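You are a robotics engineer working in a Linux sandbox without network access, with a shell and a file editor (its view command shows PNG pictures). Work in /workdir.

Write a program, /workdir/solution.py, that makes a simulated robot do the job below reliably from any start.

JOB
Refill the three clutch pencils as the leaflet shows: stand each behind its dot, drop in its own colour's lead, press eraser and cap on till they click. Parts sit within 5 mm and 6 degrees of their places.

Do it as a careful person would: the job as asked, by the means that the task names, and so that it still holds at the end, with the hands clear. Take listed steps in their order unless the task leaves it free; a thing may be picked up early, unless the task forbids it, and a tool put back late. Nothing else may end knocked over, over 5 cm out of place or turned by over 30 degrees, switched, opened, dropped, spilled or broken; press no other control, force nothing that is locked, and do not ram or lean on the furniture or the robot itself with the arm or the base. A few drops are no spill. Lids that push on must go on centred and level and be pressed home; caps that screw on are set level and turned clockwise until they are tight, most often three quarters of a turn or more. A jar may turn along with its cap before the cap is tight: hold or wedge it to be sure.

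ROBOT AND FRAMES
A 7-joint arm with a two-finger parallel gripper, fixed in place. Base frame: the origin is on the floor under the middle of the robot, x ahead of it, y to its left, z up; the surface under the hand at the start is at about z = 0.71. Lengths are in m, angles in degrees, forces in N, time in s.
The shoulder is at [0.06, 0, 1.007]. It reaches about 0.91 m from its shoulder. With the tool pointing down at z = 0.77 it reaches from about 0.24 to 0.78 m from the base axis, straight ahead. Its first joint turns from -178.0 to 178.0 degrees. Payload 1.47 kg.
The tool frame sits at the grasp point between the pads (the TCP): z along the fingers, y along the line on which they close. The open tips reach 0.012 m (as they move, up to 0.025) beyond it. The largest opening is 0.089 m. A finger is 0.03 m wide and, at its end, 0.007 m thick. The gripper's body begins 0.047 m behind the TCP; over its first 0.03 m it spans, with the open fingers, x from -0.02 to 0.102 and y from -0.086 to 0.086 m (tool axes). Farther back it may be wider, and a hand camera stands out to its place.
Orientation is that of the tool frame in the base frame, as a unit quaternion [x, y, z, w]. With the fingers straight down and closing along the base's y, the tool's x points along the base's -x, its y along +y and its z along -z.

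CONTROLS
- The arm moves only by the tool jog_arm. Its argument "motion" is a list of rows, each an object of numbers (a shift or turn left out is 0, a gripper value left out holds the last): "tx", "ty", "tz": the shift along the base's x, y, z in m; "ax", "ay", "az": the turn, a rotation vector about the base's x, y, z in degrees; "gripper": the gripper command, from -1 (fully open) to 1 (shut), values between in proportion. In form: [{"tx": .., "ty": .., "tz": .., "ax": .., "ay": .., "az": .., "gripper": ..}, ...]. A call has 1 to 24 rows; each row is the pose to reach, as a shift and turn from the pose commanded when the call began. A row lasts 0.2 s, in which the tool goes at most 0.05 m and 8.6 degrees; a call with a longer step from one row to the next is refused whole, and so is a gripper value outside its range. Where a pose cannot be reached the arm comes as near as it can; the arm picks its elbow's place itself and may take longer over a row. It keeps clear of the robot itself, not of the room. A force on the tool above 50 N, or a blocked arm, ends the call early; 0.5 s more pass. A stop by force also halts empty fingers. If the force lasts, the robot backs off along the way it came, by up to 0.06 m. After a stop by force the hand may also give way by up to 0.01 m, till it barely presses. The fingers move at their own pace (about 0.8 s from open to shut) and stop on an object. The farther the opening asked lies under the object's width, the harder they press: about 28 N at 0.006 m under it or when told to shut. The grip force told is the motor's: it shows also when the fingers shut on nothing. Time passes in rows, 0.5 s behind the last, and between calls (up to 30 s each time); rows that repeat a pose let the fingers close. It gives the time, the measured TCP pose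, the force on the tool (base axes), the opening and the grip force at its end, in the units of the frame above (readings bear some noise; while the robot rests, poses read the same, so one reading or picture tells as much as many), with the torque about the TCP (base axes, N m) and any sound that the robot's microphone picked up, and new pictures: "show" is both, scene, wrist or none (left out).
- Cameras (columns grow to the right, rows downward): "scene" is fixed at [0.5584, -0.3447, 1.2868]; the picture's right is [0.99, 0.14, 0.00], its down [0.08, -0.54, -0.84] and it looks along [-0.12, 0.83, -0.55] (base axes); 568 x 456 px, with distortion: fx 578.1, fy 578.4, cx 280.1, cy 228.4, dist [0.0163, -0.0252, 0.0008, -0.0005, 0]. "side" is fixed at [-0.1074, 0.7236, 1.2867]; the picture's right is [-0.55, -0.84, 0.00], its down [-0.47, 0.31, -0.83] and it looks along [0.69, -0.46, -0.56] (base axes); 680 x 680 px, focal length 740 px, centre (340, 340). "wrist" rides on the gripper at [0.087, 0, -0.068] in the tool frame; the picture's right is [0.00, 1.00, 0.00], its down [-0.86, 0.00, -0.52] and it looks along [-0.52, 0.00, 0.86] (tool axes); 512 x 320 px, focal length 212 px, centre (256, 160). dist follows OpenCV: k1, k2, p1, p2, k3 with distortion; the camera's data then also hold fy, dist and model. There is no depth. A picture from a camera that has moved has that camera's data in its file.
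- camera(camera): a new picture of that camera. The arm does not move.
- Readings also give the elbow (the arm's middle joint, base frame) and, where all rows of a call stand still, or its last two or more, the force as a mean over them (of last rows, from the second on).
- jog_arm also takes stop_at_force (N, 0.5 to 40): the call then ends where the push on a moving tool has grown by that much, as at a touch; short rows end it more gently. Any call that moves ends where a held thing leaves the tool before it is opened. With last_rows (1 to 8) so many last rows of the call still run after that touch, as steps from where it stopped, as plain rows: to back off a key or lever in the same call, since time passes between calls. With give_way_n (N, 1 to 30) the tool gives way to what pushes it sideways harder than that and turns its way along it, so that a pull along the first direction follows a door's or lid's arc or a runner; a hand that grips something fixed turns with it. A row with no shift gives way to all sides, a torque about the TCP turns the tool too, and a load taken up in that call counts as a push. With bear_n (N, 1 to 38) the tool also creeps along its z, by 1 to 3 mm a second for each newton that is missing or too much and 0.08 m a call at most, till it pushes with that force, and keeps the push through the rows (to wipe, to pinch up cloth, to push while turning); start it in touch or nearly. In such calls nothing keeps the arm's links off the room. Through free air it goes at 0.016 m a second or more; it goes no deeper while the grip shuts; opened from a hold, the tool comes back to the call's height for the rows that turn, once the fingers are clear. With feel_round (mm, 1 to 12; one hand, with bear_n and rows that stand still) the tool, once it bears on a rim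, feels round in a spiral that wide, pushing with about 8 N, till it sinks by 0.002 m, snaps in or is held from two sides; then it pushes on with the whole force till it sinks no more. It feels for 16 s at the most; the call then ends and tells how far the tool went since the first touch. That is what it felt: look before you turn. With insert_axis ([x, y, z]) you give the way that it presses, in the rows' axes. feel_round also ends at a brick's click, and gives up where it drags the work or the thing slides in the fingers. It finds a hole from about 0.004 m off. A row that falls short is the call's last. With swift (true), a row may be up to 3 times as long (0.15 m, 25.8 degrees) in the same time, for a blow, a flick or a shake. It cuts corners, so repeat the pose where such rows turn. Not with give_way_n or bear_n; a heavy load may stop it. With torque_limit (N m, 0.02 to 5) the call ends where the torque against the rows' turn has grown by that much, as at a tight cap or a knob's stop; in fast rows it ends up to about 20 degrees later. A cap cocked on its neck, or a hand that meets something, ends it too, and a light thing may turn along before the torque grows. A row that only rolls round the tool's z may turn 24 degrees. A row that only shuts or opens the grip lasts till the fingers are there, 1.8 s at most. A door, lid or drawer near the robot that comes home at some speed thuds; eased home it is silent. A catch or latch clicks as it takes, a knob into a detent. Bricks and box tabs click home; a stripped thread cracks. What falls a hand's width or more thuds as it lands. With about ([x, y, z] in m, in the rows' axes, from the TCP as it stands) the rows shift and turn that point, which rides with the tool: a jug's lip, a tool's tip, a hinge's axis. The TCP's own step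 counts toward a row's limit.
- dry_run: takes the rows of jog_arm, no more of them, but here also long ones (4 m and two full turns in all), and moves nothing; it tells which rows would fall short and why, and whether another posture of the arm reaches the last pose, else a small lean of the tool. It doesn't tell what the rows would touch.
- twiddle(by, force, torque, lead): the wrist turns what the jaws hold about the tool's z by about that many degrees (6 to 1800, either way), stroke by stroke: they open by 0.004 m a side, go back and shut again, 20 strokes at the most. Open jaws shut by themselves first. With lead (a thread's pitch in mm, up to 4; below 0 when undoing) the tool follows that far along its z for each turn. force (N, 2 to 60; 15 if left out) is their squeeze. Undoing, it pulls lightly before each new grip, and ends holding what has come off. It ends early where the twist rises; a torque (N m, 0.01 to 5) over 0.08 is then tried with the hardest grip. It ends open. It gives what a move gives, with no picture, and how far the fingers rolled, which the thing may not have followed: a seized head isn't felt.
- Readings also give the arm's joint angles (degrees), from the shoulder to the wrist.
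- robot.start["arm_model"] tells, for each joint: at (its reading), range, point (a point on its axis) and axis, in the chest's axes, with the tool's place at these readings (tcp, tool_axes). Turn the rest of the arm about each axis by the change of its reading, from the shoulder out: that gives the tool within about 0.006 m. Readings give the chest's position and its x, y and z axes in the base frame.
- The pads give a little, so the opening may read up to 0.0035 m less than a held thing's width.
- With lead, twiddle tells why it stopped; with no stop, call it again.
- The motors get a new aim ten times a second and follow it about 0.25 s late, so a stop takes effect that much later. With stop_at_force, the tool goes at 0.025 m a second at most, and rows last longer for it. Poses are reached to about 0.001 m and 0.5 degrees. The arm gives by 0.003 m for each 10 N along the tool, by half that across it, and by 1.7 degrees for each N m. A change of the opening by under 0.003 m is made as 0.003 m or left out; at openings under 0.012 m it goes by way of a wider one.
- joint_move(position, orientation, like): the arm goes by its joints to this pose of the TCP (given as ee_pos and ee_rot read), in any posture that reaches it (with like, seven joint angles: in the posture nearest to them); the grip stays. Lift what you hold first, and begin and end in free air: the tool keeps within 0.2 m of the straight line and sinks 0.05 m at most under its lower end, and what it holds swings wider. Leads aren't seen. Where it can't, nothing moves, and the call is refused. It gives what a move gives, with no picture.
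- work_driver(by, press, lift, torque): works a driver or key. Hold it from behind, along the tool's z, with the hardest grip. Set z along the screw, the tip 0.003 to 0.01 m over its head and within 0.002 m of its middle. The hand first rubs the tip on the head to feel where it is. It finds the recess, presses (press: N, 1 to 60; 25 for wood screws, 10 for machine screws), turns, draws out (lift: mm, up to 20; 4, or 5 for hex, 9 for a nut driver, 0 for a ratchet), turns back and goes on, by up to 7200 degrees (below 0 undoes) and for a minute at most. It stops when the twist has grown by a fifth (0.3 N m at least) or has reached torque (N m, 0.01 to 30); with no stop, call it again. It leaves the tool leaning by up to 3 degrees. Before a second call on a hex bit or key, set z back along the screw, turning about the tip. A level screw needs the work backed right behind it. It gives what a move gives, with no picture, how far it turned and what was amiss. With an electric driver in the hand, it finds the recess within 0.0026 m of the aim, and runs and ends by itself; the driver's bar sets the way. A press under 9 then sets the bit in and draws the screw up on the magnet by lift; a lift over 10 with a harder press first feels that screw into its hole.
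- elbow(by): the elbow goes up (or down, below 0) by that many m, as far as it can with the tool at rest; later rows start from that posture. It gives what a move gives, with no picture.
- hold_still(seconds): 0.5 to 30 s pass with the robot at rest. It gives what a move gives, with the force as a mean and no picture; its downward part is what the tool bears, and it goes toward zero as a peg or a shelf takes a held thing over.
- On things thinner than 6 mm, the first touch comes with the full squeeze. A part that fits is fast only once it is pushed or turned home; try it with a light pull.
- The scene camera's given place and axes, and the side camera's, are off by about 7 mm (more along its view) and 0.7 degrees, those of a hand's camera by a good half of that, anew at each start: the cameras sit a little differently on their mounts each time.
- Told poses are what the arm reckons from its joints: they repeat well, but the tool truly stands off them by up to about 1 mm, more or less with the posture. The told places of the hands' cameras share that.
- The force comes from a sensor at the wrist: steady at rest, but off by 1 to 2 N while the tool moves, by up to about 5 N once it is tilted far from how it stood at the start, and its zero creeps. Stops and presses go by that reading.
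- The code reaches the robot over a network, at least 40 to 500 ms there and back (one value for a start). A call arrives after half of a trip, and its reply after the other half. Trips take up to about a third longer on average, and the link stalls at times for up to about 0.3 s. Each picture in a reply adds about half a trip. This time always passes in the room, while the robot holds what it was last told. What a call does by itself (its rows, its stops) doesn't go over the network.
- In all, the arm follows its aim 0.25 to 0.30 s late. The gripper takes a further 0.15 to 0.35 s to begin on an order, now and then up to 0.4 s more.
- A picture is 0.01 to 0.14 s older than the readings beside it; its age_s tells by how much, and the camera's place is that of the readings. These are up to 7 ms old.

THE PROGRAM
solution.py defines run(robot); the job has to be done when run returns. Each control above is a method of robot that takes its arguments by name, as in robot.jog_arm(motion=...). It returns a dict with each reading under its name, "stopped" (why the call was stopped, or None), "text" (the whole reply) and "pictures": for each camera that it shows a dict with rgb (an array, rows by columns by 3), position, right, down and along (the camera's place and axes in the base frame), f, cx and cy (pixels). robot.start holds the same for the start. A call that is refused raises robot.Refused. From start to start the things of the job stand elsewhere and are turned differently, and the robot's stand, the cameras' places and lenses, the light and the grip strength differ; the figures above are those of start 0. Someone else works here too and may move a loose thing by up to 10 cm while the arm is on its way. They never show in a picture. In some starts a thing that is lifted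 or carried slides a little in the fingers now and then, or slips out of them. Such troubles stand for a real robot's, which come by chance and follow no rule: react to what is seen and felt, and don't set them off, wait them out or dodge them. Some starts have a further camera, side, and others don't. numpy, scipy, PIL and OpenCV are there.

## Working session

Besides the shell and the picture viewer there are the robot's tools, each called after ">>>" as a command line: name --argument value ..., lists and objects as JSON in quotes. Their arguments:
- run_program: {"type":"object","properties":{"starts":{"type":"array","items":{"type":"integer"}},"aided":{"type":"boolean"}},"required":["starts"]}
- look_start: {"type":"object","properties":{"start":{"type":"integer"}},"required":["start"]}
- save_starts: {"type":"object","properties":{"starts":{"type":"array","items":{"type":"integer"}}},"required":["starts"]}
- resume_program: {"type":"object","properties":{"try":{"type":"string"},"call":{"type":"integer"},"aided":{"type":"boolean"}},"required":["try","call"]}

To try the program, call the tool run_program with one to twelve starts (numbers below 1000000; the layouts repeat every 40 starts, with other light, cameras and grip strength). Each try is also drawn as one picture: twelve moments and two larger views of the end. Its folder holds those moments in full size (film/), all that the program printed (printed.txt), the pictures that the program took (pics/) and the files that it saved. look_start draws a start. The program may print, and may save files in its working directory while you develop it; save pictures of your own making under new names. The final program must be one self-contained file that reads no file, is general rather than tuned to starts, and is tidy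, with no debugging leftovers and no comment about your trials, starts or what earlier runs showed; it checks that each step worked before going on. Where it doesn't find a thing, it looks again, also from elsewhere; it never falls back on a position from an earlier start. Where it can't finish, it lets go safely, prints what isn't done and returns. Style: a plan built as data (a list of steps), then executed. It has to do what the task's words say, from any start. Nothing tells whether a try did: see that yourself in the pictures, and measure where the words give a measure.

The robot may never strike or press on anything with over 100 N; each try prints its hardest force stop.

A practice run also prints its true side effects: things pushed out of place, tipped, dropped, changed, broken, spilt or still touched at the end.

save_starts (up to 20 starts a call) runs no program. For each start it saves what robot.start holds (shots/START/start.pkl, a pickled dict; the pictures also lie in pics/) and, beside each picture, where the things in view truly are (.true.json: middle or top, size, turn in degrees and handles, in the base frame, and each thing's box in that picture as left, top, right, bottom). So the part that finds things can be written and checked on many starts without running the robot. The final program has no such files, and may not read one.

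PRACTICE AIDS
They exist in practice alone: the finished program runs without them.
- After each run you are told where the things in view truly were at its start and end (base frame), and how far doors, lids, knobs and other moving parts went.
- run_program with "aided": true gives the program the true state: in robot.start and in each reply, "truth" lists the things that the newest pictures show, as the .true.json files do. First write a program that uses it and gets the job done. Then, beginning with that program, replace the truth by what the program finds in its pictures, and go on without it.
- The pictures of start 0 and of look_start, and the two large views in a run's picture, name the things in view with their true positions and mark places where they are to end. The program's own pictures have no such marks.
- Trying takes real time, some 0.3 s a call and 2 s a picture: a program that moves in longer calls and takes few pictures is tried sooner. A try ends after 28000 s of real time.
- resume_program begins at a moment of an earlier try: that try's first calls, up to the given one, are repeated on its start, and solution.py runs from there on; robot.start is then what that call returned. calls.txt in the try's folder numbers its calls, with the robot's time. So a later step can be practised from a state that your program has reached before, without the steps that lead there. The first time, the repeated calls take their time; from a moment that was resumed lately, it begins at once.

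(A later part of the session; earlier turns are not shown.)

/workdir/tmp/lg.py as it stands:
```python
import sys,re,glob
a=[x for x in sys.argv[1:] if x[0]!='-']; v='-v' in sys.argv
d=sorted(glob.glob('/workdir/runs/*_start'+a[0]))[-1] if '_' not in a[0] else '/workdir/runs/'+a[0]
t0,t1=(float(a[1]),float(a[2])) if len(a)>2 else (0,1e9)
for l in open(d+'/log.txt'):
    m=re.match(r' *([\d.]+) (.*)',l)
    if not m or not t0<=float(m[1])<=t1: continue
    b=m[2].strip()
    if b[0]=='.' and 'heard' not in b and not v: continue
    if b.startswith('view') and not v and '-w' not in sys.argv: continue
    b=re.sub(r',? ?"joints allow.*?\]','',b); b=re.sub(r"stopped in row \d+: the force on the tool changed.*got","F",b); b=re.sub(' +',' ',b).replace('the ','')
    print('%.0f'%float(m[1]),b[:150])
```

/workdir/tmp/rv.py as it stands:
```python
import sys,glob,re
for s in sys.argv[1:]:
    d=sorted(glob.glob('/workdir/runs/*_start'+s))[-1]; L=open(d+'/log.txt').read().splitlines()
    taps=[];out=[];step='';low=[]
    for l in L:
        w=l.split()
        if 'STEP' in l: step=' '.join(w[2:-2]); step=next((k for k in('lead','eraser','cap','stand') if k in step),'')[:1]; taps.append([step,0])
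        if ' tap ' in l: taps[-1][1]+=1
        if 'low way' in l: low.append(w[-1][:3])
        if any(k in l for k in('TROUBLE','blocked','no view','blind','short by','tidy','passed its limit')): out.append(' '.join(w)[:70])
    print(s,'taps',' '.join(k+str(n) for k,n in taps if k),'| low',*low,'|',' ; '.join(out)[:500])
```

>>> run_program --starts '[111,112,113,114,115,116,117,118,119]'

```text
start 111: the program ran to its end; ended at 1335 s after 543 calls; force stops 0; side effects: none; picture: runs/027_start111/film.png
truly, at the start (base frame, m): pencil stand middle [0.507, 0.46, 0.738], turned -28.0 degrees; clutch pencil middle [0.303, 0.579, 0.738], turned 137.0 degrees; colour lead middle [0.689, 0.301, 0.769], turned -45.0 degrees; clutch pencil middle [0.335, 0.614, 0.738], turned 137.0 degrees; colour lead middle [0.626, 0.364, 0.769], turned -45.0 degrees; clutch pencil middle [0.27, 0.543, 0.738], turned 137.0 degrees; colour lead middle [0.657, 0.333, 0.769], turned -45.0 degrees; eraser plug middle [0.59, 0.329, 0.723], turned -45.0 degrees; push cap middle [0.619, 0.23, 0.735], turned -45.0 degrees; eraser plug middle [0.547, 0.243, 0.714], turned -92.0 degrees; push cap middle [0.587, 0.275, 0.728], turned 59.0 degrees; eraser plug middle [0.633, 0.189, 0.714], turned -165.0 degrees; push cap middle [0.555, 0.294, 0.735], turned -45.0 degrees; refill rack middle [0.622, 0.297, 0.735], turned -45.0 degrees
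truly, at the end (base frame, m): pencil stand middle [0.507, 0.46, 0.738], turned -28.0 degrees; clutch pencil middle [0.465, 0.489, 0.785], turned 135.0 degrees; colour lead middle [0.466, 0.488, 0.781], turned -105.0 degrees; clutch pencil middle [0.509, 0.465, 0.785], turned 150.0 degrees; colour lead middle [0.509, 0.465, 0.781], turned -45.0 degrees; clutch pencil middle [0.555, 0.44, 0.785], turned -76.0 degrees; colour lead middle [0.555, 0.442, 0.781], turned -47.0 degrees; eraser plug middle [0.555, 0.441, 0.85], turned -10.0 degrees; push cap middle [0.466, 0.488, 0.848], turned -43.0 degrees; eraser plug middle [0.509, 0.465, 0.85], turned 123.0 degrees; push cap middle [0.509, 0.465, 0.848], turned 151.0 degrees; eraser plug middle [0.466, 0.488, 0.85], turned 152.0 degrees; push cap middle [0.555, 0.441, 0.848], turned -43.0 degrees; pencil leaflet middle [0.657, 0.619, 0.843], turned -43.0 degrees; refill rack middle [0.624, 0.298, 0.735], turned -43.0 degrees; pencil rest middle [0.3, 0.58, 0.723], turned -43.0 degrees
truly, parts that move: top grey drawer slides from 0 (shut) to 400 (open) mm: 0 at the start, 0 to 0 on the way, 0 at the end; remote volume down button slides from 0 (shut) to 2 (open) mm: -0 at the start, -0 to -0 on the way, -0 at the end
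press an eraser into the middle pencil: the eraser slipped out of the fingers
All three pencils are refilled.

start 112: the program ran to its end; ended at 1400 s after 627 calls; force stops 0; side effects: clutch pink cap on the floor; picture: runs/027_start112/film.png
truly, at the start (base frame, m): pencil stand middle [0.458, 0.387, 0.738], turned 25.0 degrees; clutch pencil middle [0.295, 0.463, 0.738], turned 139.0 degrees; colour lead middle [0.689, 0.23, 0.769], turned -45.0 degrees; clutch pencil middle [0.327, 0.499, 0.738], turned 139.0 degrees; colour lead middle [0.626, 0.294, 0.769], turned -45.0 degrees; clutch pencil middle [0.264, 0.426, 0.738], turned 139.0 degrees; colour lead middle [0.658, 0.262, 0.769], turned -45.0 degrees; eraser plug middle [0.625, 0.108, 0.714], turned -142.0 degrees; push cap middle [0.619, 0.159, 0.735], turned -45.0 degrees; eraser plug middle [0.633, 0.359, 0.714], turned 109.0 degrees; push cap middle [0.587, 0.191, 0.735], turned -45.0 degrees; eraser plug middle [0.654, 0.195, 0.723], turned -45.0 degrees; push cap middle [0.555, 0.223, 0.735], turned -45.0 degrees; pencil rest middle [0.293, 0.465, 0.723], turned -41.0 degrees; eraser middle [0.297, 0.693, 0.716], turned -30.0 degrees
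truly, at the end (base frame, m): pencil stand middle [0.458, 0.387, 0.738], turned 25.0 degrees; clutch pencil middle [0.41, 0.371, 0.785], turned 120.0 degrees; colour lead middle [0.411, 0.37, 0.781], turned -117.0 degrees; clutch pencil middle [0.456, 0.392, 0.785], turned 121.0 degrees; colour lead middle [0.456, 0.391, 0.781], turned -40.0 degrees; clutch pencil middle [0.5, 0.415, 0.785], turned 121.0 degrees; colour lead middle [0.501, 0.414, 0.781], turned -44.0 degrees; eraser plug middle [0.456, 0.392, 0.85], turned 94.0 degrees; push cap middle [0.827, -0.705, 0.007], turned -148.0 degrees; eraser plug middle [0.411, 0.37, 0.85], turned 77.0 degrees; push cap middle [0.456, 0.392, 0.848], turned -90.0 degrees; eraser plug middle [0.501, 0.414, 0.85], turned 165.0 degrees; push cap middle [0.501, 0.414, 0.848], turned -104.0 degrees; pencil rest middle [0.293, 0.464, 0.723], turned -41.0 degrees; pencil leaflet middle [0.638, 0.567, 0.843], turned -42.0 degrees; refill rack middle [0.622, 0.226, 0.735], turned -45.0 degrees
truly, parts that move: top grey drawer slides from 0 (shut) to 400 (open) mm: 0 at the start, 0 to 0 on the way, 0 at the end
press the cap onto the left pencil: the pink cap slipped out of the fingers
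press the cap onto the left pencil: the fingers have no room at the pink cap
press the cap onto the left pencil: no pink cap is to be seen
Not done: press the cap onto the left pencil

start 113: the program ran to its end; ended at 1503 s after 587 calls; force stops 0; side effects: none; picture: runs/027_start113/film.png
truly, at the start (base frame, m): pencil stand middle [0.481, 0.453, 0.738], turned -135.0 degrees; clutch pencil middle [0.354, 0.559, 0.738], turned 119.0 degrees; colour lead middle [0.689, 0.301, 0.769], turned -45.0 degrees; clutch pencil middle [0.396, 0.582, 0.738], turned 119.0 degrees; colour lead middle [0.626, 0.364, 0.769], turned -45.0 degrees; clutch pencil middle [0.311, 0.536, 0.738], turned 119.0 degrees; colour lead middle [0.657, 0.333, 0.769], turned -45.0 degrees; eraser plug middle [0.7, 0.341, 0.714], turned 162.0 degrees; push cap middle [0.619, 0.23, 0.735], turned -45.0 degrees; eraser plug middle [0.732, 0.302, 0.718], turned -24.0 degrees; push cap middle [0.587, 0.262, 0.735], turned -45.0 degrees; eraser plug middle [0.653, 0.207, 0.714], turned -168.0 degrees; push cap middle [0.555, 0.294, 0.735], turned -45.0 degrees
truly, at the end (base frame, m): pencil stand middle [0.481, 0.453, 0.738], turned -135.0 degrees; clutch pencil middle [0.52, 0.484, 0.785], turned 150.0 degrees; colour lead middle [0.52, 0.484, 0.781], turned -112.0 degrees; clutch pencil middle [0.486, 0.447, 0.785], turned -58.0 degrees; colour lead middle [0.485, 0.447, 0.782], turned -44.0 degrees; clutch pencil middle [0.45, 0.413, 0.785], turned 135.0 degrees; colour lead middle [0.45, 0.413, 0.781], turned -46.0 degrees; eraser plug middle [0.521, 0.484, 0.85], turned 154.0 degrees; push cap middle [0.521, 0.484, 0.848], turned -47.0 degrees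; eraser plug middle [0.732, 0.302, 0.718], turned -24.0 degrees; push cap middle [0.485, 0.448, 0.849], turned -45.0 degrees; eraser plug middle [0.485, 0.448, 0.85], turned 127.0 degrees; push cap middle [0.554, 0.293, 0.735], turned -45.0 degrees; pencil leaflet middle [0.658, 0.599, 0.843], turned -53.0 degrees; refill rack middle [0.621, 0.297, 0.735], turned -45.0 degrees; pencil rest middle [0.352, 0.562, 0.723], turned -61.0 degrees
truly, parts that move: top grey drawer slides from 0 (shut) to 400 (open) mm: 0 at the start, 0 to 0 on the way, 0 at the end
press an eraser into the right pencil: the fingers have no room at the eraser
press an eraser into the right pencil: the fingers have no room at the eraser
press an eraser into the right pencil: the fingers have no room at the eraser
press an eraser into the right pencil: the fingers have no room at the eraser
press an eraser into the right pencil: the fingers have no room at the eraser
press an eraser into the right pencil: the fingers have no room at the eraser
Not done: press an eraser into the right pencil; press the cap onto the right pencil

start 114: the program ran to its end; ended at 1036 s after 508 calls; force stops 0; side effects: none; picture: runs/027_start114/film.png
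truly, at the start (base frame, m): pencil stand middle [0.568, 0.36, 0.738], turned -49.0 degrees; clutch pencil middle [0.347, 0.494, 0.738], turned 149.0 degrees; colour lead middle [0.76, 0.23, 0.769], turned -45.0 degrees; clutch pencil middle [0.371, 0.535, 0.738], turned 149.0 degrees; colour lead middle [0.696, 0.294, 0.769], turned -45.0 degrees; clutch pencil middle [0.322, 0.453, 0.738], turned 149.0 degrees; colour lead middle [0.728, 0.262, 0.769], turned -45.0 degrees; eraser plug middle [0.661, 0.258, 0.723], turned -45.0 degrees; push cap middle [0.676, 0.152, 0.728], turned 170.0 degrees; eraser plug middle [0.693, 0.227, 0.723], turned -45.0 degrees; push cap middle [0.658, 0.191, 0.735], turned -45.0 degrees; eraser plug middle [0.73, 0.146, 0.714], turned -13.0 degrees; push cap middle [0.626, 0.223, 0.735], turned -45.0 degrees; pencil rest middle [0.344, 0.495, 0.723], turned -31.0 degrees; eraser middle [0.367, 0.693, 0.716], turned -30.0 degrees
truly, at the end (base frame, m): pencil stand middle [0.568, 0.36, 0.738], turned -49.0 degrees; clutch pencil middle [0.539, 0.401, 0.785], turned 135.0 degrees; colour lead middle [0.54, 0.401, 0.781], turned -21.0 degrees; clutch pencil middle [0.572, 0.365, 0.785], turned 122.0 degrees; colour lead middle [0.573, 0.364, 0.781], turned -42.0 degrees; clutch pencil middle [0.606, 0.325, 0.785], turned -77.0 degrees; colour lead middle [0.606, 0.326, 0.781], turned -46.0 degrees; eraser plug middle [0.54, 0.401, 0.85], turned -59.0 degrees; push cap middle [0.54, 0.401, 0.848], turned 120.0 degrees; eraser plug middle [0.573, 0.364, 0.85], turned -72.0 degrees; push cap middle [0.573, 0.364, 0.848], turned -45.0 degrees; eraser plug middle [0.606, 0.326, 0.85], turned 136.0 degrees; push cap middle [0.606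, 0.326, 0.848], turned -76.0 degrees; refill rack middle [0.692, 0.226, 0.735], turned -45.0 degrees; pencil leaflet middle [0.665, 0.571, 0.843], turned -39.0 degrees; pencil rest middle [0.344, 0.495, 0.723], turned -31.0 degrees
truly, parts that move: top grey drawer slides from 0 (shut) to 400 (open) mm: 0 at the start, 0 to 0 on the way, 0 at the end
All three pencils are refilled.

start 115: the program ran to its end; ended at 1015 s after 468 calls; force stops 0; side effects: none; picture: runs/027_start115/film.png
truly, at the start (base frame, m): pencil stand middle [0.422, 0.263, 0.738], turned -177.0 degrees; clutch pencil middle [0.205, 0.425, 0.738], turned 137.0 degrees; colour lead middle [0.61, 0.122, 0.769], turned -44.0 degrees; clutch pencil middle [0.238, 0.461, 0.738], turned 137.0 degrees; colour lead middle [0.546, 0.184, 0.769], turned -44.0 degrees; clutch pencil middle [0.173, 0.39, 0.738], turned 137.0 degrees; colour lead middle [0.578, 0.153, 0.769], turned -44.0 degrees; eraser plug middle [0.647, 0.127, 0.714], turned 43.0 degrees; push cap middle [0.532, 0.06, 0.728], turned 13.0 degrees; eraser plug middle [0.651, 0.162, 0.714], turned -135.0 degrees; push cap middle [0.509, 0.081, 0.735], turned -44.0 degrees; eraser plug middle [0.63, 0.054, 0.714], turned -21.0 degrees; push cap middle [0.476, 0.112, 0.735], turned -44.0 degrees; refill rack middle [0.543, 0.117, 0.735], turned -44.0 degrees
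truly, at the end (base frame, m): pencil stand middle [0.422, 0.263, 0.738], turned -177.0 degrees; clutch pencil middle [0.472, 0.258, 0.785], turned -74.0 degrees; colour lead middle [0.472, 0.26, 0.781], turned -115.0 degrees; clutch pencil middle [0.423, 0.257, 0.785], turned 1.0 degrees; colour lead middle [0.422, 0.257, 0.781], turned -60.0 degrees; clutch pencil middle [0.372, 0.255, 0.785], turned 90.0 degrees; colour lead middle [0.372, 0.254, 0.782], turned 29.0 degrees; push cap middle [0.471, 0.259, 0.848], turned 105.0 degrees; eraser plug middle [0.471, 0.259, 0.85], turned 117.0 degrees; push cap middle [0.422, 0.257, 0.848], turned -42.0 degrees; eraser plug middle [0.422, 0.257, 0.85], turned 135.0 degrees; push cap middle [0.372, 0.255, 0.849], turned -29.0 degrees; refill rack middle [0.542, 0.117, 0.735], turned -44.0 degrees; pencil leaflet middle [0.623, 0.413, 0.843], turned -38.0 degrees; pencil rest middle [0.203, 0.427, 0.723], turned -43.0 degrees; top grey drawer middle [0.375, 0.361, 0.549], slid to 0.0 (shut 0.0, open 0.4)
truly, parts that move: top grey drawer slides from 0 (shut) to 400 (open) mm: 0 at the start, 0 to 0 on the way, 0 at the end
All three pencils are refilled.

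start 116: the program ran to its end; ended at 1117 s after 502 calls; force stops 0; side effects: none; picture: runs/027_start116/film.png
truly, at the start (base frame, m): pencil stand middle [0.497, 0.405, 0.738], turned -23.0 degrees; clutch pencil middle [0.267, 0.51, 0.738], turned 150.0 degrees; colour lead middle [0.689, 0.23, 0.769], turned -45.0 degrees; clutch pencil middle [0.29, 0.552, 0.738], turned 150.0 degrees; colour lead middle [0.626, 0.294, 0.769], turned -45.0 degrees; clutch pencil middle [0.243, 0.469, 0.738], turned 150.0 degrees; colour lead middle [0.658, 0.262, 0.769], turned -45.0 degrees; eraser plug middle [0.613, 0.351, 0.714], turned 78.0 degrees; push cap middle [0.619, 0.159, 0.735], turned -45.0 degrees; eraser plug middle [0.687, 0.305, 0.714], turned -50.0 degrees; push cap middle [0.588, 0.21, 0.728], turned 101.0 degrees; eraser plug middle [0.635, 0.122, 0.714], turned -35.0 degrees; push cap middle [0.555, 0.223, 0.735], turned -45.0 degrees; refill rack middle [0.622, 0.227, 0.735], turned -45.0 degrees
truly, at the end (base frame, m): pencil stand middle [0.497, 0.405, 0.738], turned -23.0 degrees; clutch pencil middle [0.454, 0.43, 0.785], turned 120.0 degrees; colour lead middle [0.454, 0.429, 0.781], turned -121.0 degrees; clutch pencil middle [0.499, 0.411, 0.785], turned 120.0 degrees; colour lead middle [0.5, 0.41, 0.781], turned -45.0 degrees; clutch pencil middle [0.546, 0.39, 0.785], turned -73.0 degrees; colour lead middle [0.545, 0.391, 0.782], turned -39.0 degrees; push cap middle [0.454, 0.429, 0.848], turned -45.0 degrees; eraser plug middle [0.5, 0.41, 0.85], turned -75.0 degrees; push cap middle [0.5, 0.41, 0.848], turned -105.0 degrees; eraser plug middle [0.546, 0.391, 0.85], turned -94.0 degrees; push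 cap middle [0.546, 0.391, 0.849], turned -104.0 degrees; pencil leaflet middle [0.606, 0.573, 0.843], turned -41.0 degrees; refill rack middle [0.622, 0.227, 0.735], turned -45.0 degrees; pencil rest middle [0.264, 0.512, 0.723], turned -30.0 degrees; television middle [0.699, 0.752, 1.012], turned -45.0 degrees
truly, parts that move: top grey drawer slides from 0 (shut) to 400 (open) mm: 0 at the start, 0 to 0 on the way, 0 at the end
All three pencils are refilled.

start 117: the program ran to its end; ended at 989 s after 464 calls; force stops 0; side effects: none; picture: runs/027_start117/film.png
truly, at the start (base frame, m): pencil stand middle [0.445, 0.288, 0.738], turned -33.0 degrees; clutch pencil middle [0.203, 0.434, 0.738], turned 139.0 degrees; colour lead middle [0.654, 0.124, 0.769], turned -45.0 degrees; clutch pencil middle [0.235, 0.47, 0.738], turned 139.0 degrees; colour lead middle [0.59, 0.188, 0.769], turned -45.0 degrees; clutch pencil middle [0.171, 0.398, 0.738], turned 139.0 degrees; colour lead middle [0.622, 0.156, 0.769], turned -45.0 degrees; eraser plug middle [0.431, 0.124, 0.714], turned -177.0 degrees; push cap middle [0.583, 0.053, 0.735], turned -45.0 degrees; eraser plug middle [0.624, 0.024, 0.714], turned -59.0 degrees; push cap middle [0.535, 0.075, 0.728], turned -135.0 degrees; eraser plug middle [0.672, 0.086, 0.714], turned 17.0 degrees; push cap middle [0.52, 0.117, 0.735], turned -45.0 degrees; pencil rest middle [0.201, 0.436, 0.723], turned -41.0 degrees; eraser middle [0.261, 0.587, 0.716], turned -30.0 degrees; pencil leaflet middle [0.57, 0.457, 0.843], turned -53.0 degrees
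truly, at the end (base frame, m): pencil stand middle [0.445, 0.288, 0.738], turned -33.0 degrees; clutch pencil middle [0.406, 0.322, 0.785], turned 91.0 degrees; colour lead middle [0.406, 0.32, 0.781], turned -136.0 degrees; clutch pencil middle [0.448, 0.293, 0.785], turned 120.0 degrees; colour lead middle [0.448, 0.292, 0.781], turned -165.0 degrees; clutch pencil middle [0.49, 0.265, 0.785], turned -75.0 degrees; colour lead middle [0.49, 0.266, 0.781], turned -46.0 degrees; eraser plug middle [0.406, 0.321, 0.85], turned 99.0 degrees; push cap middle [0.406, 0.321, 0.848], turned -75.0 degrees; eraser plug middle [0.49, 0.266, 0.85], turned 4.0 degrees; push cap middle [0.449, 0.292, 0.848], turned -31.0 degrees; push cap middle [0.49, 0.266, 0.848], turned -134.0 degrees; pencil leaflet middle [0.57, 0.457, 0.843], turned -53.0 degrees; refill rack middle [0.586, 0.118, 0.735], turned -44.0 degrees; pencil rest middle [0.201, 0.436, 0.723], turned -41.0 degrees; television middle [0.663, 0.646, 1.012], turned -45.0 degrees
truly, parts that move: top grey drawer slides from 0 (shut) to 400 (open) mm: 0 at the start, 0 to 0 on the way, 0 at the end; remote volume down button slides from 0 (shut) to 2 (open) mm: -0 at the start, -0 to -0 on the way, -0 at the end; remote volume up button slides from 0 (shut) to 2 (open) mm: -0 at the start, -0 to -0 on the way, -0 at the end
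press an eraser into the middle pencil: the eraser isn't where it was
All three pencils are refilled.

start 118: the program ran to its end; ended at 821 s after 421 calls; force stops 0; side effects: none; picture: runs/027_start118/film.png
truly, at the start (base frame, m): pencil stand middle [0.523, 0.354, 0.738], turned -27.0 degrees; clutch pencil middle [0.32, 0.481, 0.738], turned 140.0 degrees; colour lead middle [0.732, 0.229, 0.769], turned -37.0 degrees; clutch pencil middle [0.351, 0.518, 0.738], turned 140.0 degrees; colour lead middle [0.661, 0.284, 0.769], turned -37.0 degrees; clutch pencil middle [0.29, 0.444, 0.738], turned 140.0 degrees; colour lead middle [0.697, 0.257, 0.769], turned -37.0 degrees; eraser plug middle [0.62, 0.092, 0.714], turned 168.0 degrees; push cap middle [0.674, 0.128, 0.728], turned -121.0 degrees; eraser plug middle [0.582, 0.132, 0.714], turned 22.0 degrees; push cap middle [0.636, 0.177, 0.735], turned -37.0 degrees; eraser plug middle [0.702, 0.19, 0.723], turned -37.0 degrees; push cap middle [0.582, 0.193, 0.728], turned -127.0 degrees; refill rack middle [0.666, 0.217, 0.735], turned -37.0 degrees
truly, at the end (base frame, m): pencil stand middle [0.523, 0.354, 0.738], turned -27.0 degrees; clutch pencil middle [0.48, 0.383, 0.785], turned 119.0 degrees; colour lead middle [0.48, 0.382, 0.781], turned -77.0 degrees; clutch pencil middle [0.526, 0.36, 0.785], turned 118.0 degrees; colour lead middle [0.526, 0.359, 0.781], turned -57.0 degrees; clutch pencil middle [0.571, 0.336, 0.785], turned -76.0 degrees; colour lead middle [0.57, 0.337, 0.782], turned -46.0 degrees; eraser plug middle [0.481, 0.382, 0.85], turned 115.0 degrees; push cap middle [0.481, 0.382, 0.848], turned 117.0 degrees; eraser plug middle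 [0.571, 0.337, 0.85], turned -105.0 degrees; push cap middle [0.526, 0.359, 0.848], turned -39.0 degrees; eraser plug middle [0.526, 0.359, 0.85], turned -37.0 degrees; push cap middle [0.571, 0.337, 0.849], turned -105.0 degrees; pencil leaflet middle [0.684, 0.497, 0.843], turned -46.0 degrees; refill rack middle [0.664, 0.219, 0.735], turned -38.0 degrees; pencil rest middle [0.318, 0.483, 0.723], turned -40.0 degrees
truly, parts that move: remote volume down button slides from 0 (shut) to 2 (open) mm: -0 at the start, -0 to -0 on the way, -0 at the end; top grey drawer slides from 0 (shut) to 400 (open) mm: 0 at the start, 0 to 0 on the way, 0 at the end
All three pencils are refilled.

start 119: the program ran to its end; ended at 1363 s after 549 calls; force stops 0; side effects: none; picture: runs/027_start119/film.png
truly, at the start (base frame, m): pencil stand middle [0.353, 0.425, 0.738], turned -52.0 degrees; clutch pencil middle [0.135, 0.595, 0.738], turned 120.0 degrees; colour lead middle [0.583, 0.265, 0.769], turned -45.0 degrees; clutch pencil middle [0.177, 0.619, 0.738], turned 120.0 degrees; colour lead middle [0.52, 0.329, 0.769], turned -45.0 degrees; clutch pencil middle [0.094, 0.571, 0.738], turned 120.0 degrees; colour lead middle [0.551, 0.297, 0.769], turned -45.0 degrees; eraser plug middle [0.374, 0.297, 0.714], turned -121.0 degrees; push cap middle [0.519, 0.174, 0.728], turned -45.0 degrees; eraser plug middle [0.63, 0.288, 0.714], turned 12.0 degrees; push cap middle [0.481, 0.226, 0.735], turned -45.0 degrees; eraser plug middle [0.406, 0.265, 0.714], turned 137.0 degrees; push cap middle [0.449, 0.258, 0.735], turned -45.0 degrees; refill rack middle [0.516, 0.262, 0.735], turned -45.0 degrees
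truly, at the end (base frame, m): pencil stand middle [0.353, 0.425, 0.738], turned -52.0 degrees; clutch pencil middle [0.326, 0.468, 0.785], turned 135.0 degrees; colour lead middle [0.326, 0.468, 0.781], turned -119.0 degrees; clutch pencil middle [0.358, 0.429, 0.785], turned 123.0 degrees; colour lead middle [0.358, 0.428, 0.781], turned -44.0 degrees; clutch pencil middle [0.389, 0.388, 0.785], turned -61.0 degrees; colour lead middle [0.388, 0.388, 0.781], turned -43.0 degrees; eraser plug middle [0.358, 0.428, 0.85], turned -11.0 degrees; push cap middle [0.326, 0.468, 0.848], turned 120.0 degrees; eraser plug middle [0.326, 0.468, 0.85], turned 133.0 degrees; push cap middle [0.358, 0.428, 0.848], turned -135.0 degrees; eraser plug middle [0.388, 0.389, 0.85], turned -114.0 degrees; push cap middle [0.388, 0.389, 0.848], turned -134.0 degrees; pencil leaflet middle [0.538, 0.575, 0.843], turned -51.0 degrees; refill rack middle [0.518, 0.262, 0.735], turned -44.0 degrees; pencil rest middle [0.134, 0.598, 0.723], turned -60.0 degrees
truly, parts that move: top grey drawer slides from 0 (shut) to 400 (open) mm: 0 at the start, 0 to 0 on the way, 0 at the end; remote volume down button slides from 0 (shut) to 2 (open) mm: -0 at the start, -0 to -0 on the way, -0 at the end; remote volume up button slides from 0 (shut) to 2 (open) mm: -0 at the start, -0 to -0 on the way, -0 at the end
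press an eraser into the left pencil: the eraser slipped out of the fingers
All three pencils are refilled.
```

```bash
cd /workdir && python3 tmp/rv.py 111 112 113 114 115 116 117 118 119
```

```text
111 taps s1 s1 s1 l1 l1 l1 e0 e1 e1 e1 c3 c1 c1 | low 25. 25. 45. | 558.4 TROUBLE the eraser slipped out of the fingers
112 taps s1 s1 s1 l1 l1 l1 e1 e1 e1 c1 c0 c0 c0 c1 | low 24. 24. | 977.1 TROUBLE the pink cap slipped out of the fingers ; 1021.0 TROUBLE the fingers have no room at the pink cap ; 1303.7 TROUBLE no pink cap is to be seen
113 taps s1 s1 s1 l1 l1 l1 e1 e1 e0 e0 e0 e0 e0 e0 c1 c1 | low 24. 64. | 799.9 blocked: the hand has no room over the opening ; 1157.0 TROUBLE the fingers have no room at the eraser ; 1188.1 TROUBLE the fingers have no room at the eraser ; 1218.9 TROUBLE the fingers have no room at the eraser ; 1251.0 TROUBLE the fingers have no room at the eraser ; 1283.7 TROUBLE the fingers have no room at the eraser ; 1317.8 TROUBLE the fingers have no room at the eraser
114 taps s1 s1 s1 l1 l1 l1 e1 e1 e2 c1 c1 c1 | low 25. 45. | 
115 taps s1 s1 s1 l1 l1 l1 e1 e1 e1 c1 c1 c1 | low 24. 44. | 475.9 blocked: the hand has no room over the opening
116 taps s1 s1 s1 l1 l1 l1 e1 e1 e1 c1 c1 c1 | low 65. 90. 25. | 
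117 taps s1 s1 s1 l1 l1 l1 e0 e2 e1 e1 c1 c1 c1 | low 24. | 98.6 blocked: the hand has no room over the opening ; 443.1 TROUBLE the eraser isn't where it was ; 563.2 blocked: the hand has no room over the opening ; 734.8 blocked: the hand has no room over the opening
118 taps s1 s1 s1 l1 l1 l3 e1 e1 e1 c1 c1 c1 | low | 
119 taps s3 s1 s1 l1 l1 l1 e1 e0 e1 e1 c1 c1 c1 | low 64. 24. 44. 44. | 651.7 TROUBLE the eraser slipped out of the fingers ; 796.9 blocked: the hand has no room over the opening
```

```bash
cd /workdir && ls && ls runs | tail -12 && wc -l src/* && python3 tmp/lg.py 112 940 1100 | tail -60
```

```text
build.py
exp
pics
runs
shots
solution.py
src
start0
tmp
026_start108
026_start109
026_start110
027_start111
027_start112
027_start113
027_start114
027_start115
027_start116
027_start117
027_start118
027_start119
      5 src/0_doc.txt
      0 src/__pycache__
     95 src/a_geometry.py
     98 src/b_kinematics.py
    166 src/c_shapes.py
     69 src/d_arm.py
     27 src/devlog.py
    126 src/e_views.py
    241 src/e_vision.py
    208 src/e_world.py
    272 src/f_planner.py
    593 src/g_worker.py
     54 src/h_plan.py
   1954 totalwc: src/__pycache__: Is a directory
```

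```bash
cd /workdir && cat src/f_planner.py
```

```text
from e_world import *


# --------------------------------------------------------------------------- planning

BERTH = {"leaflet": 3 * MM, "backdrop": 12 * MM, "stand": 1.5 * MM, "rack": 0.3 * MM, "rest": 1.5 * MM,
         "pencil": 2 * MM, "lead": 3 * MM, "eraser": 0.5 * MM, "cap": 0.5 * MM}
# How much of each part may stay free below the fingertips, in mm, the best first.
FREE_END = {"pencil": (57, 52, 64, 75), "lead": (58, 50, 68), "eraser": (8.5,), "cap": (11.5, 8.5)}
# Where else along its length it may be held, in mm.
SPARE_GRIP = {"pencil": (63, 35, 90, 20, 108), "lead": (48, 25, 70, 8, 87), "eraser": (12.5,), "cap": (14,)}
# The leans of the hand for taking a lying and a standing part, and what each costs.
LYING_LEANS = {45: 0.0, 37: 0.2, 55: 0.4, 30: 0.5, 26: 1.0, 65: 1.2, 18: 2.0, -30: 1.6, -26: 1.8, -37: 2.0, -18: 2.2, -10: 2.6}
STANDING_LEANS = {15: 0.0, 0: 0.3, 30: 0.5, -15: 1.0, 45: 1.2}
# Heights over the table for carrying: as low as things allow, or above all of them but the leaflet.
LOW_LEVELS, HIGH_LEVEL = (0.025, 0.045, 0.065, 0.09), 0.175
MOST_STRAIN = 6.0
FAILED = math.inf, None


def cheapest(options, judge, usual=0.6):
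    """The lowest cost and the best result of judge(option) -> (extra cost, result) over (cost, option) pairs."""
    lowest, best = FAILED
    for cost, option in sorted(options, key=lambda pair: pair[0]):
        if cost + usual >= lowest:
            break
        extra, result = judge(option)
        if cost + extra < lowest:
            lowest, best = cost + extra, result
    return lowest, best


def upright_lean(held):
    """The lean of the hand at which the part in it stands upright."""
    return math.degrees(math.atan2(held.axis[0], -held.axis[2]))


def fitting_holds(part, ground):
    """Costs and poses of the hand that take a part so that it can be set in, lower end first."""
    tip = fingertip(2 * RADIUS[part.kind])
    for rank, free in enumerate(np.array(FREE_END[part.kind]) * MM):
        if part.lying:
            for lean, cost in LYING_LEANS.items():
                way, slope = np.sign(lean), math.radians(abs(lean))
                height = max(free, (6.8 + 2.2 / math.tan(slope)) * MM)
                depth = min(part.at(height)[2] - ground - 0.3 * MM, 12 * MM)
                run = min(depth / math.sin(slope), 2 * FINGER_EDGE)
                outlet = way * (run - FINGER_EDGE), 0, tip - (depth - run * math.sin(slope)) / math.cos(slope)
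                if height < LENGTH[part.kind] - 4.5 * MM:
                    yield cost + rank / 2, pose_with(outlet, part.at(height), hand_axes(bearing(-way * part.axis), lean))
        elif part.axis[2] > 0:
            for side, (lean, cost), edge in product(range(0, 360, 15), STANDING_LEANS.items(), (0, -10, 10)):
                yield (cost + rank / 2 + abs(edge) / 40,
                       pose_with((edge * MM, 0, tip), part.at(free), hand_axes(side, lean)))


def spare_holds(part, ground, sides, outward):
    """Costs and poses of the hand that take a part anyhow, to lay it down elsewhere."""
    tilts = [(0, 0), (0, 4), (0, 8), (0, 12), (12, 0), (-12, 0), (25, 0), (-25, 0), (40, 0)]
    for side, (lean, tilt), (rank, height) in product(sides, tilts, enumerate(SPARE_GRIP[part.kind])):
        rot = turn(heading(outward - 90), tilt) @ hand_axes(side, lean)
        skew = math.degrees(math.asin(min(abs(rot[:, 1] @ part.axis), 1.0)))
        if not part.lying:
            contacts = np.array([part.middle - UP * (LENGTH[part.kind] / 2 - 4 * MM)])
        elif skew > 45:
            contacts = np.array([part.at(0), part.top])
        else:
            contacts = np.array([part.at(height * MM)])
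        width = LENGTH[part.kind] if skew > 45 else 2 * RADIUS[part.kind]
        middle, tip = contacts.mean(0), fingertip(width)
        corners = np.array(list(product((-FINGER_EDGE, FINGER_EDGE), np.array([-1, 1]) * (width / 2 + 10 * MM), [tip])))
        for edge in np.array((0, -6, 6, -9, 9, -11, 11, -12.5, 12.5, -14, 14) if part.lying else (-11,)) * MM:
            pose = pose_with((edge, 0, tip), middle, rot)
            pose.pos += rot[:, 2] * min((pose.to_world(corners)[:, 2].min() - ground - 0.3 * MM) / -rot[2, 2], 12 * MM)
            local = pose.to_local(contacts)
            margin = min(FINGER_EDGE - np.abs(local[:, 0]).max(), tip - local[:, 2].max())
            if margin > 0.3 * MM:
                awry = min(skew, 90 - skew) / 25 + abs(lean) / 40 + tilt / 15 + rank / 2
                yield 3 * math.exp(-margin / (1.5 * MM)) + awry, pose


@dataclass
class Station:
    """A pose to work in, with the fingers' opening; the hand comes down to it from a pose above everything."""
    pose: Pose
    opening: float
    above: Pose
    posture: np.ndarray


class Planner:
    """Finds poses and ways that keep the hand off the things of the scene."""

    def __init__(self, start, camera, scene):
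        self.kinematics, self.camera, self.scene, self.shunned = Kinematics(start), camera, scene, []

    def outward(self, point):
        return bearing(point - self.kinematics.shoulder)

    def obstacles(self):
        leaflet = self.scene.get("leaflet")
        return self.scene.things + ([Thing("backdrop", None, leaflet.pose)] if leaflet else [])

    @staticmethod
    def cloud(opening, held=None):
        hand = hand_cloud(round(opening, 3))
        return hand if held is None else np.vstack([hand, held.pose.to_world(held.corners)])

    def room(self, pose, cloud, ignore=()):
        """The free space between the hand and the things, less the berth that each is given."""
        points = pose.to_world(cloud)
        return min([thing.distance(points[points[:, 2] < thing.pose.pos[2] + thing.bounds[1, 2] + 0.03]) - BERTH[thing.kind]
                    for thing in self.obstacles() if thing not in ignore], default=0.03)

    def forearm_room(self, posture):
        elbow, wrist, _ = self.kinematics.forward(posture)
        line = np.linspace(elbow[0], wrist[0], 8)
        return min([line[:, 2].min() - self.scene.table - 0.08] +
                   [thing.distance(line, 0.2) - 0.075 for thing in self.obstacles()])

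    def reaches(self, pose):
        return self.kinematics.posture(pose)[1] < MOST_STRAIN

    def above(self, pose, cloud, level=HIGH_LEVEL):
        """The pose raised till the hand and its load are over the level."""
        return pose.shifted(UP * max(0.0, self.scene.table + level - pose.to_world(cloud)[:, 2].min()))

    def station(self, pose, opening, held=None, ignore=(), room=0.0, floor=0.0):
        """The cost of working in the pose, and its station."""
        if any(length(pose.pos - p.pos) < 0.04 and length(turn_vector(pose.rot @ p.rot.T)) < 20 for p in self.shunned):
            return FAILED
        hand = self.cloud(opening)
        if pose.to_world(hand)[:, 2].min() < self.scene.table + floor - 0.3 * MM:
            return FAILED
        free = self.room(pose, hand, ignore) - room
        if free < 0:
            return FAILED
        posture, strain = self.kinematics.posture(pose)
        if strain > MOST_STRAIN or self.forearm_room(posture) < 0:
            return FAILED
        above = self.above(pose, self.cloud(opening, held))
        high_posture, high_strain = self.kinematics.posture(above, posture)
        if high_posture is None or np.abs(high_posture - posture).max() > 70:
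            return FAILED
        risk = 3 * math.exp(-free / (1.5 * MM)) + 6 * (room > 0 and self.scene.margin(pose.to_world(hand)) < 5 * MM)
        return max(strain, high_strain) + risk, Station(pose, opening, above, high_posture)

    def route(self, start, goal, cloud):
        """A clear way by the joints, as a list of postures: straight, or else with the arm drawn back and up."""
        back = np.array([0, -1.0, 0, 0, 0, 0, 0])
        ways = [[goal]] + [[(start + goal) / 2 + by * back, goal] for by in (10, 25)]
        for way in ways + [[start + by * back, goal + by * back, goal] for by in (12, 25, 40)]:
            legs = zip([start] + way, way)
            path = np.vstack([np.linspace(a, b, int(np.abs(b - a).max() / 8) + 2)[1:] for a, b in legs])[:-1]
            poses = self.kinematics.forward(path)[2] if len(path) else []
            if all(p.to_world(cloud)[:, 2].min() > self.scene.table + 0.12 and self.room(p, cloud) > 8 * MM for p in poses):
                return way
        return []

    def low_way(self, pose, joints, station, cloud):
        """Poses that lead straight to over the station and no higher than need be, so that what slips out stays near."""
        count = int(max(length(station.pose.pos - pose.pos) / 0.012, np.abs(station.posture - joints).sum() / 6.5)) + 2
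        turning = self.kinematics.forward(np.linspace(joints, station.posture, count))[2]
        line = [Pose(pos, tool.rot) for pos, tool in zip(np.linspace(pose.pos, station.pose.pos, count), turning)]
        if all(map(self.reaches, line[::4])):
            for level in LOW_LEVELS:
                way = [self.above(p, cloud, level) for p in line]
                if all(self.room(p, cloud) > 8 * MM and self.scene.margin(p.to_world(cloud)) > 5 * MM for p in way):
                    return way
        return []

    def hidden(self, pose, target):
        """Whether something else stands between the hand's camera and the target."""
        eye = pose.to_world(self.camera.mount.pos)
        return any(thing.distance(target[None]) > 3 * MM and thing.hides(eye, target[None], 2 * MM)[0]
                   for thing in self.scene.things)

    def viewpoint(self, target, side, height, distance, floor):
        """A station from which the camera sees the target, about from that bearing, elevation and distance."""
        grips = [hand_axes(s, lean) for s in range(0, 360, 20) for lean in (-30, -15, 0, 15, 30, 45, 60, 75)]
        cameras = np.array(grips) @ self.camera.mount.rot
        options = []
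        for aside, higher in product((0, -20, 20, -45, 45, -80, 80, 180), (0, 15, -15, 30)):
            elevation = math.radians(np.clip(height + higher, 25, 90))
            out = heading(side + aside) * math.cos(elevation) + UP * math.sin(elevation)
            x, y, z = (-out @ cameras).T
            off = (abs(aside) * math.cos(math.radians(height)) + abs(higher)) / 12.0
            for i in np.flatnonzero((np.abs(x) < 0.5 * z) & (y > -0.5 * z) & (y < 0.15 * z)):
                options += [(off + 3 * (x[i] ** 2 + (y[i] + 0.1) ** 2) + 6 * math.log(far),
                             (target + out * distance * far, grips[i])) for far in (1, 1.2, 1.5, 2, 2.6)]

        def judge(option):
            eye, rot = option
            cost, station = self.station(pose_with(self.camera.mount.pos, eye, rot), WIDE_OPEN, room=14 * MM, floor=floor)
            return cost + 6 * bool(station and self.hidden(station.pose, target)), station

        return cheapest(options, judge)[1]

    def setting(self, held, seat, ignore=(), floor=9 * MM):
        """The cost and the station for holding the part upright with its lower end at the seat."""
        lean, opening = upright_lean(held), 2 * RADIUS[held.kind] + 12 * MM
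        options = [(0.0, pose_with(held.pose.pos, seat, hand_axes(side, lean))) for side in range(0, 360, 15)]
        return cheapest(options, lambda pose: self.station(pose, opening, held, ignore, floor=floor))

    def grasp(self, part, pose):
        """The cost and the station for taking the part in that pose, with the fingers as wide as there is room."""
        spread = pose.to_local(part.pose.to_world(part.corners))[:, 1]
        options = [(cost, 2 * np.abs(spread).max() + spare * MM) for spare, cost in ((14, 0.0), (8, 0.5), (4.5, 1.5))]
        cost, station = cheapest(options, lambda opening: self.station(pose, opening, part.posed(pose.seeing(part.pose)), [part]))
        return cost + 2 * bool(station and self.hidden(pose.shifted(UP * 0.03), part.middle)), station

    def fitting_grasp(self, part, seat, ignore=()):
        """The best station for taking the part so that it can then be set in at the seat."""
        settings = {}

        def judge(pose):
            cost, station = self.grasp(part, pose)
            if station:
                held = part.posed(pose.seeing(part.pose))
                key = round(upright_lean(held) / 5), *np.round(held.pose.pos / (4 * MM))
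                if key not in settings:
                    settings[key] = self.setting(held, seat, ignore, 15 * MM)[0]
                cost += settings[key]
            return cost, station

        return cheapest(fitting_holds(part, self.scene.ground(part.middle)), judge)[1]

    def spare_grasp(self, part):
        """The best station for taking the part across or along itself, or along the edge of a fixture beside it."""
        if not part.lying:
            sides = range(0, 360, 15)
        elif LENGTH[part.kind] > 0.04:
            sides = bearing(part.axis) + np.array([0, 180])
        else:
            beside = [thing for thing in self.scene.things if thing.kind in FIXTURES and thing.distance(part.middle[None]) < 0.025]
            lines = [part.axis] + [thing.pose.rot[:, 0] for thing in beside]
            sides = [bearing(line) + twist for line in lines for twist in (0, 90, 180, 270)]
        holds = spare_holds(part, self.scene.ground(part.middle), sides, self.outward(part.middle))
        return cheapest(holds, lambda pose: self.grasp(part, pose))[1]

    def parking(self, held, opening, near):
        """A station for laying the part down on bare table, where it is easy to take."""
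        half, spots = LENGTH[held.kind] / 2, []
        for x, y in product(np.arange(-WORK_AREA[1], WORK_AREA[1], 0.024), repeat=2):
            spot = np.r_[WORK_AREA[0][:2] + (x, y), self.scene.table]
            margin = self.scene.margin(spot[None])
            free = margin > 0.04 and min(thing.distance(spot[None] + UP * 4 * MM, 0.2) for thing in self.obstacles()) - half
            if free > 0.015:
                cramped = max(0.0, 0.1 + half - margin) / 0.02 + max(0.0, 0.055 - free) / 0.015
                stretch = abs(length((spot - self.kinematics.shoulder)[:2]) - 0.54) / 0.1
                spots.append((cramped + stretch + length((spot - near)[:2]) / 0.2, spot))
        spots = sorted(spots, key=lambda pair: pair[0])[:40]
        level = upright_lean(held) - 90 * np.sign(upright_lean(held))
        cloud, options = self.cloud(opening, held), []
        for lean in (level, 0, 12, -12, 25, -25, 40, 55, 65):
            pose = Pose(np.zeros(3), hand_axes(0, lean))
            part, lowest = held.posed(pose.carrying(held.pose)), pose.to_world(cloud)[:, 2].min()
            awkward = (part.middle[2] - lowest - RADIUS[part.kind]) / (1.5 * MM) + 2 * abs(part.axis[2])
            for (cost, spot), aside in product(spots if part.lying else (), (0, 30, -30, 60, -60, 90, -90, 180)):
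                spin = turn(UP, self.outward(spot) + aside - bearing(-part.axis))
                options.append((cost + awkward + abs(aside) / 50, Pose(spot - spin @ np.r_[part.middle[:2], lowest], spin @ pose.rot)))

        def judge(pose):
            cost, station = self.station(pose, opening + 8 * MM, held, room=8 * MM, floor=-2 * MM)
            if station:
                part = held.posed(pose.carrying(held.pose))
                laid = lying_pose(part.kind, np.r_[part.middle[:2], self.scene.table + RADIUS[part.kind]], bearing(part.axis))
                holds = [hold for hold in fitting_holds(part.posed(laid), self.scene.table) if hold[0] < 1]
                cost += min(cheapest(holds, lambda hold: self.station(hold, 0.03, room=10 * MM, floor=-MM))[0], 8)
            return cost, station

        return cheapest(options, judge, 1.2)[1]
```

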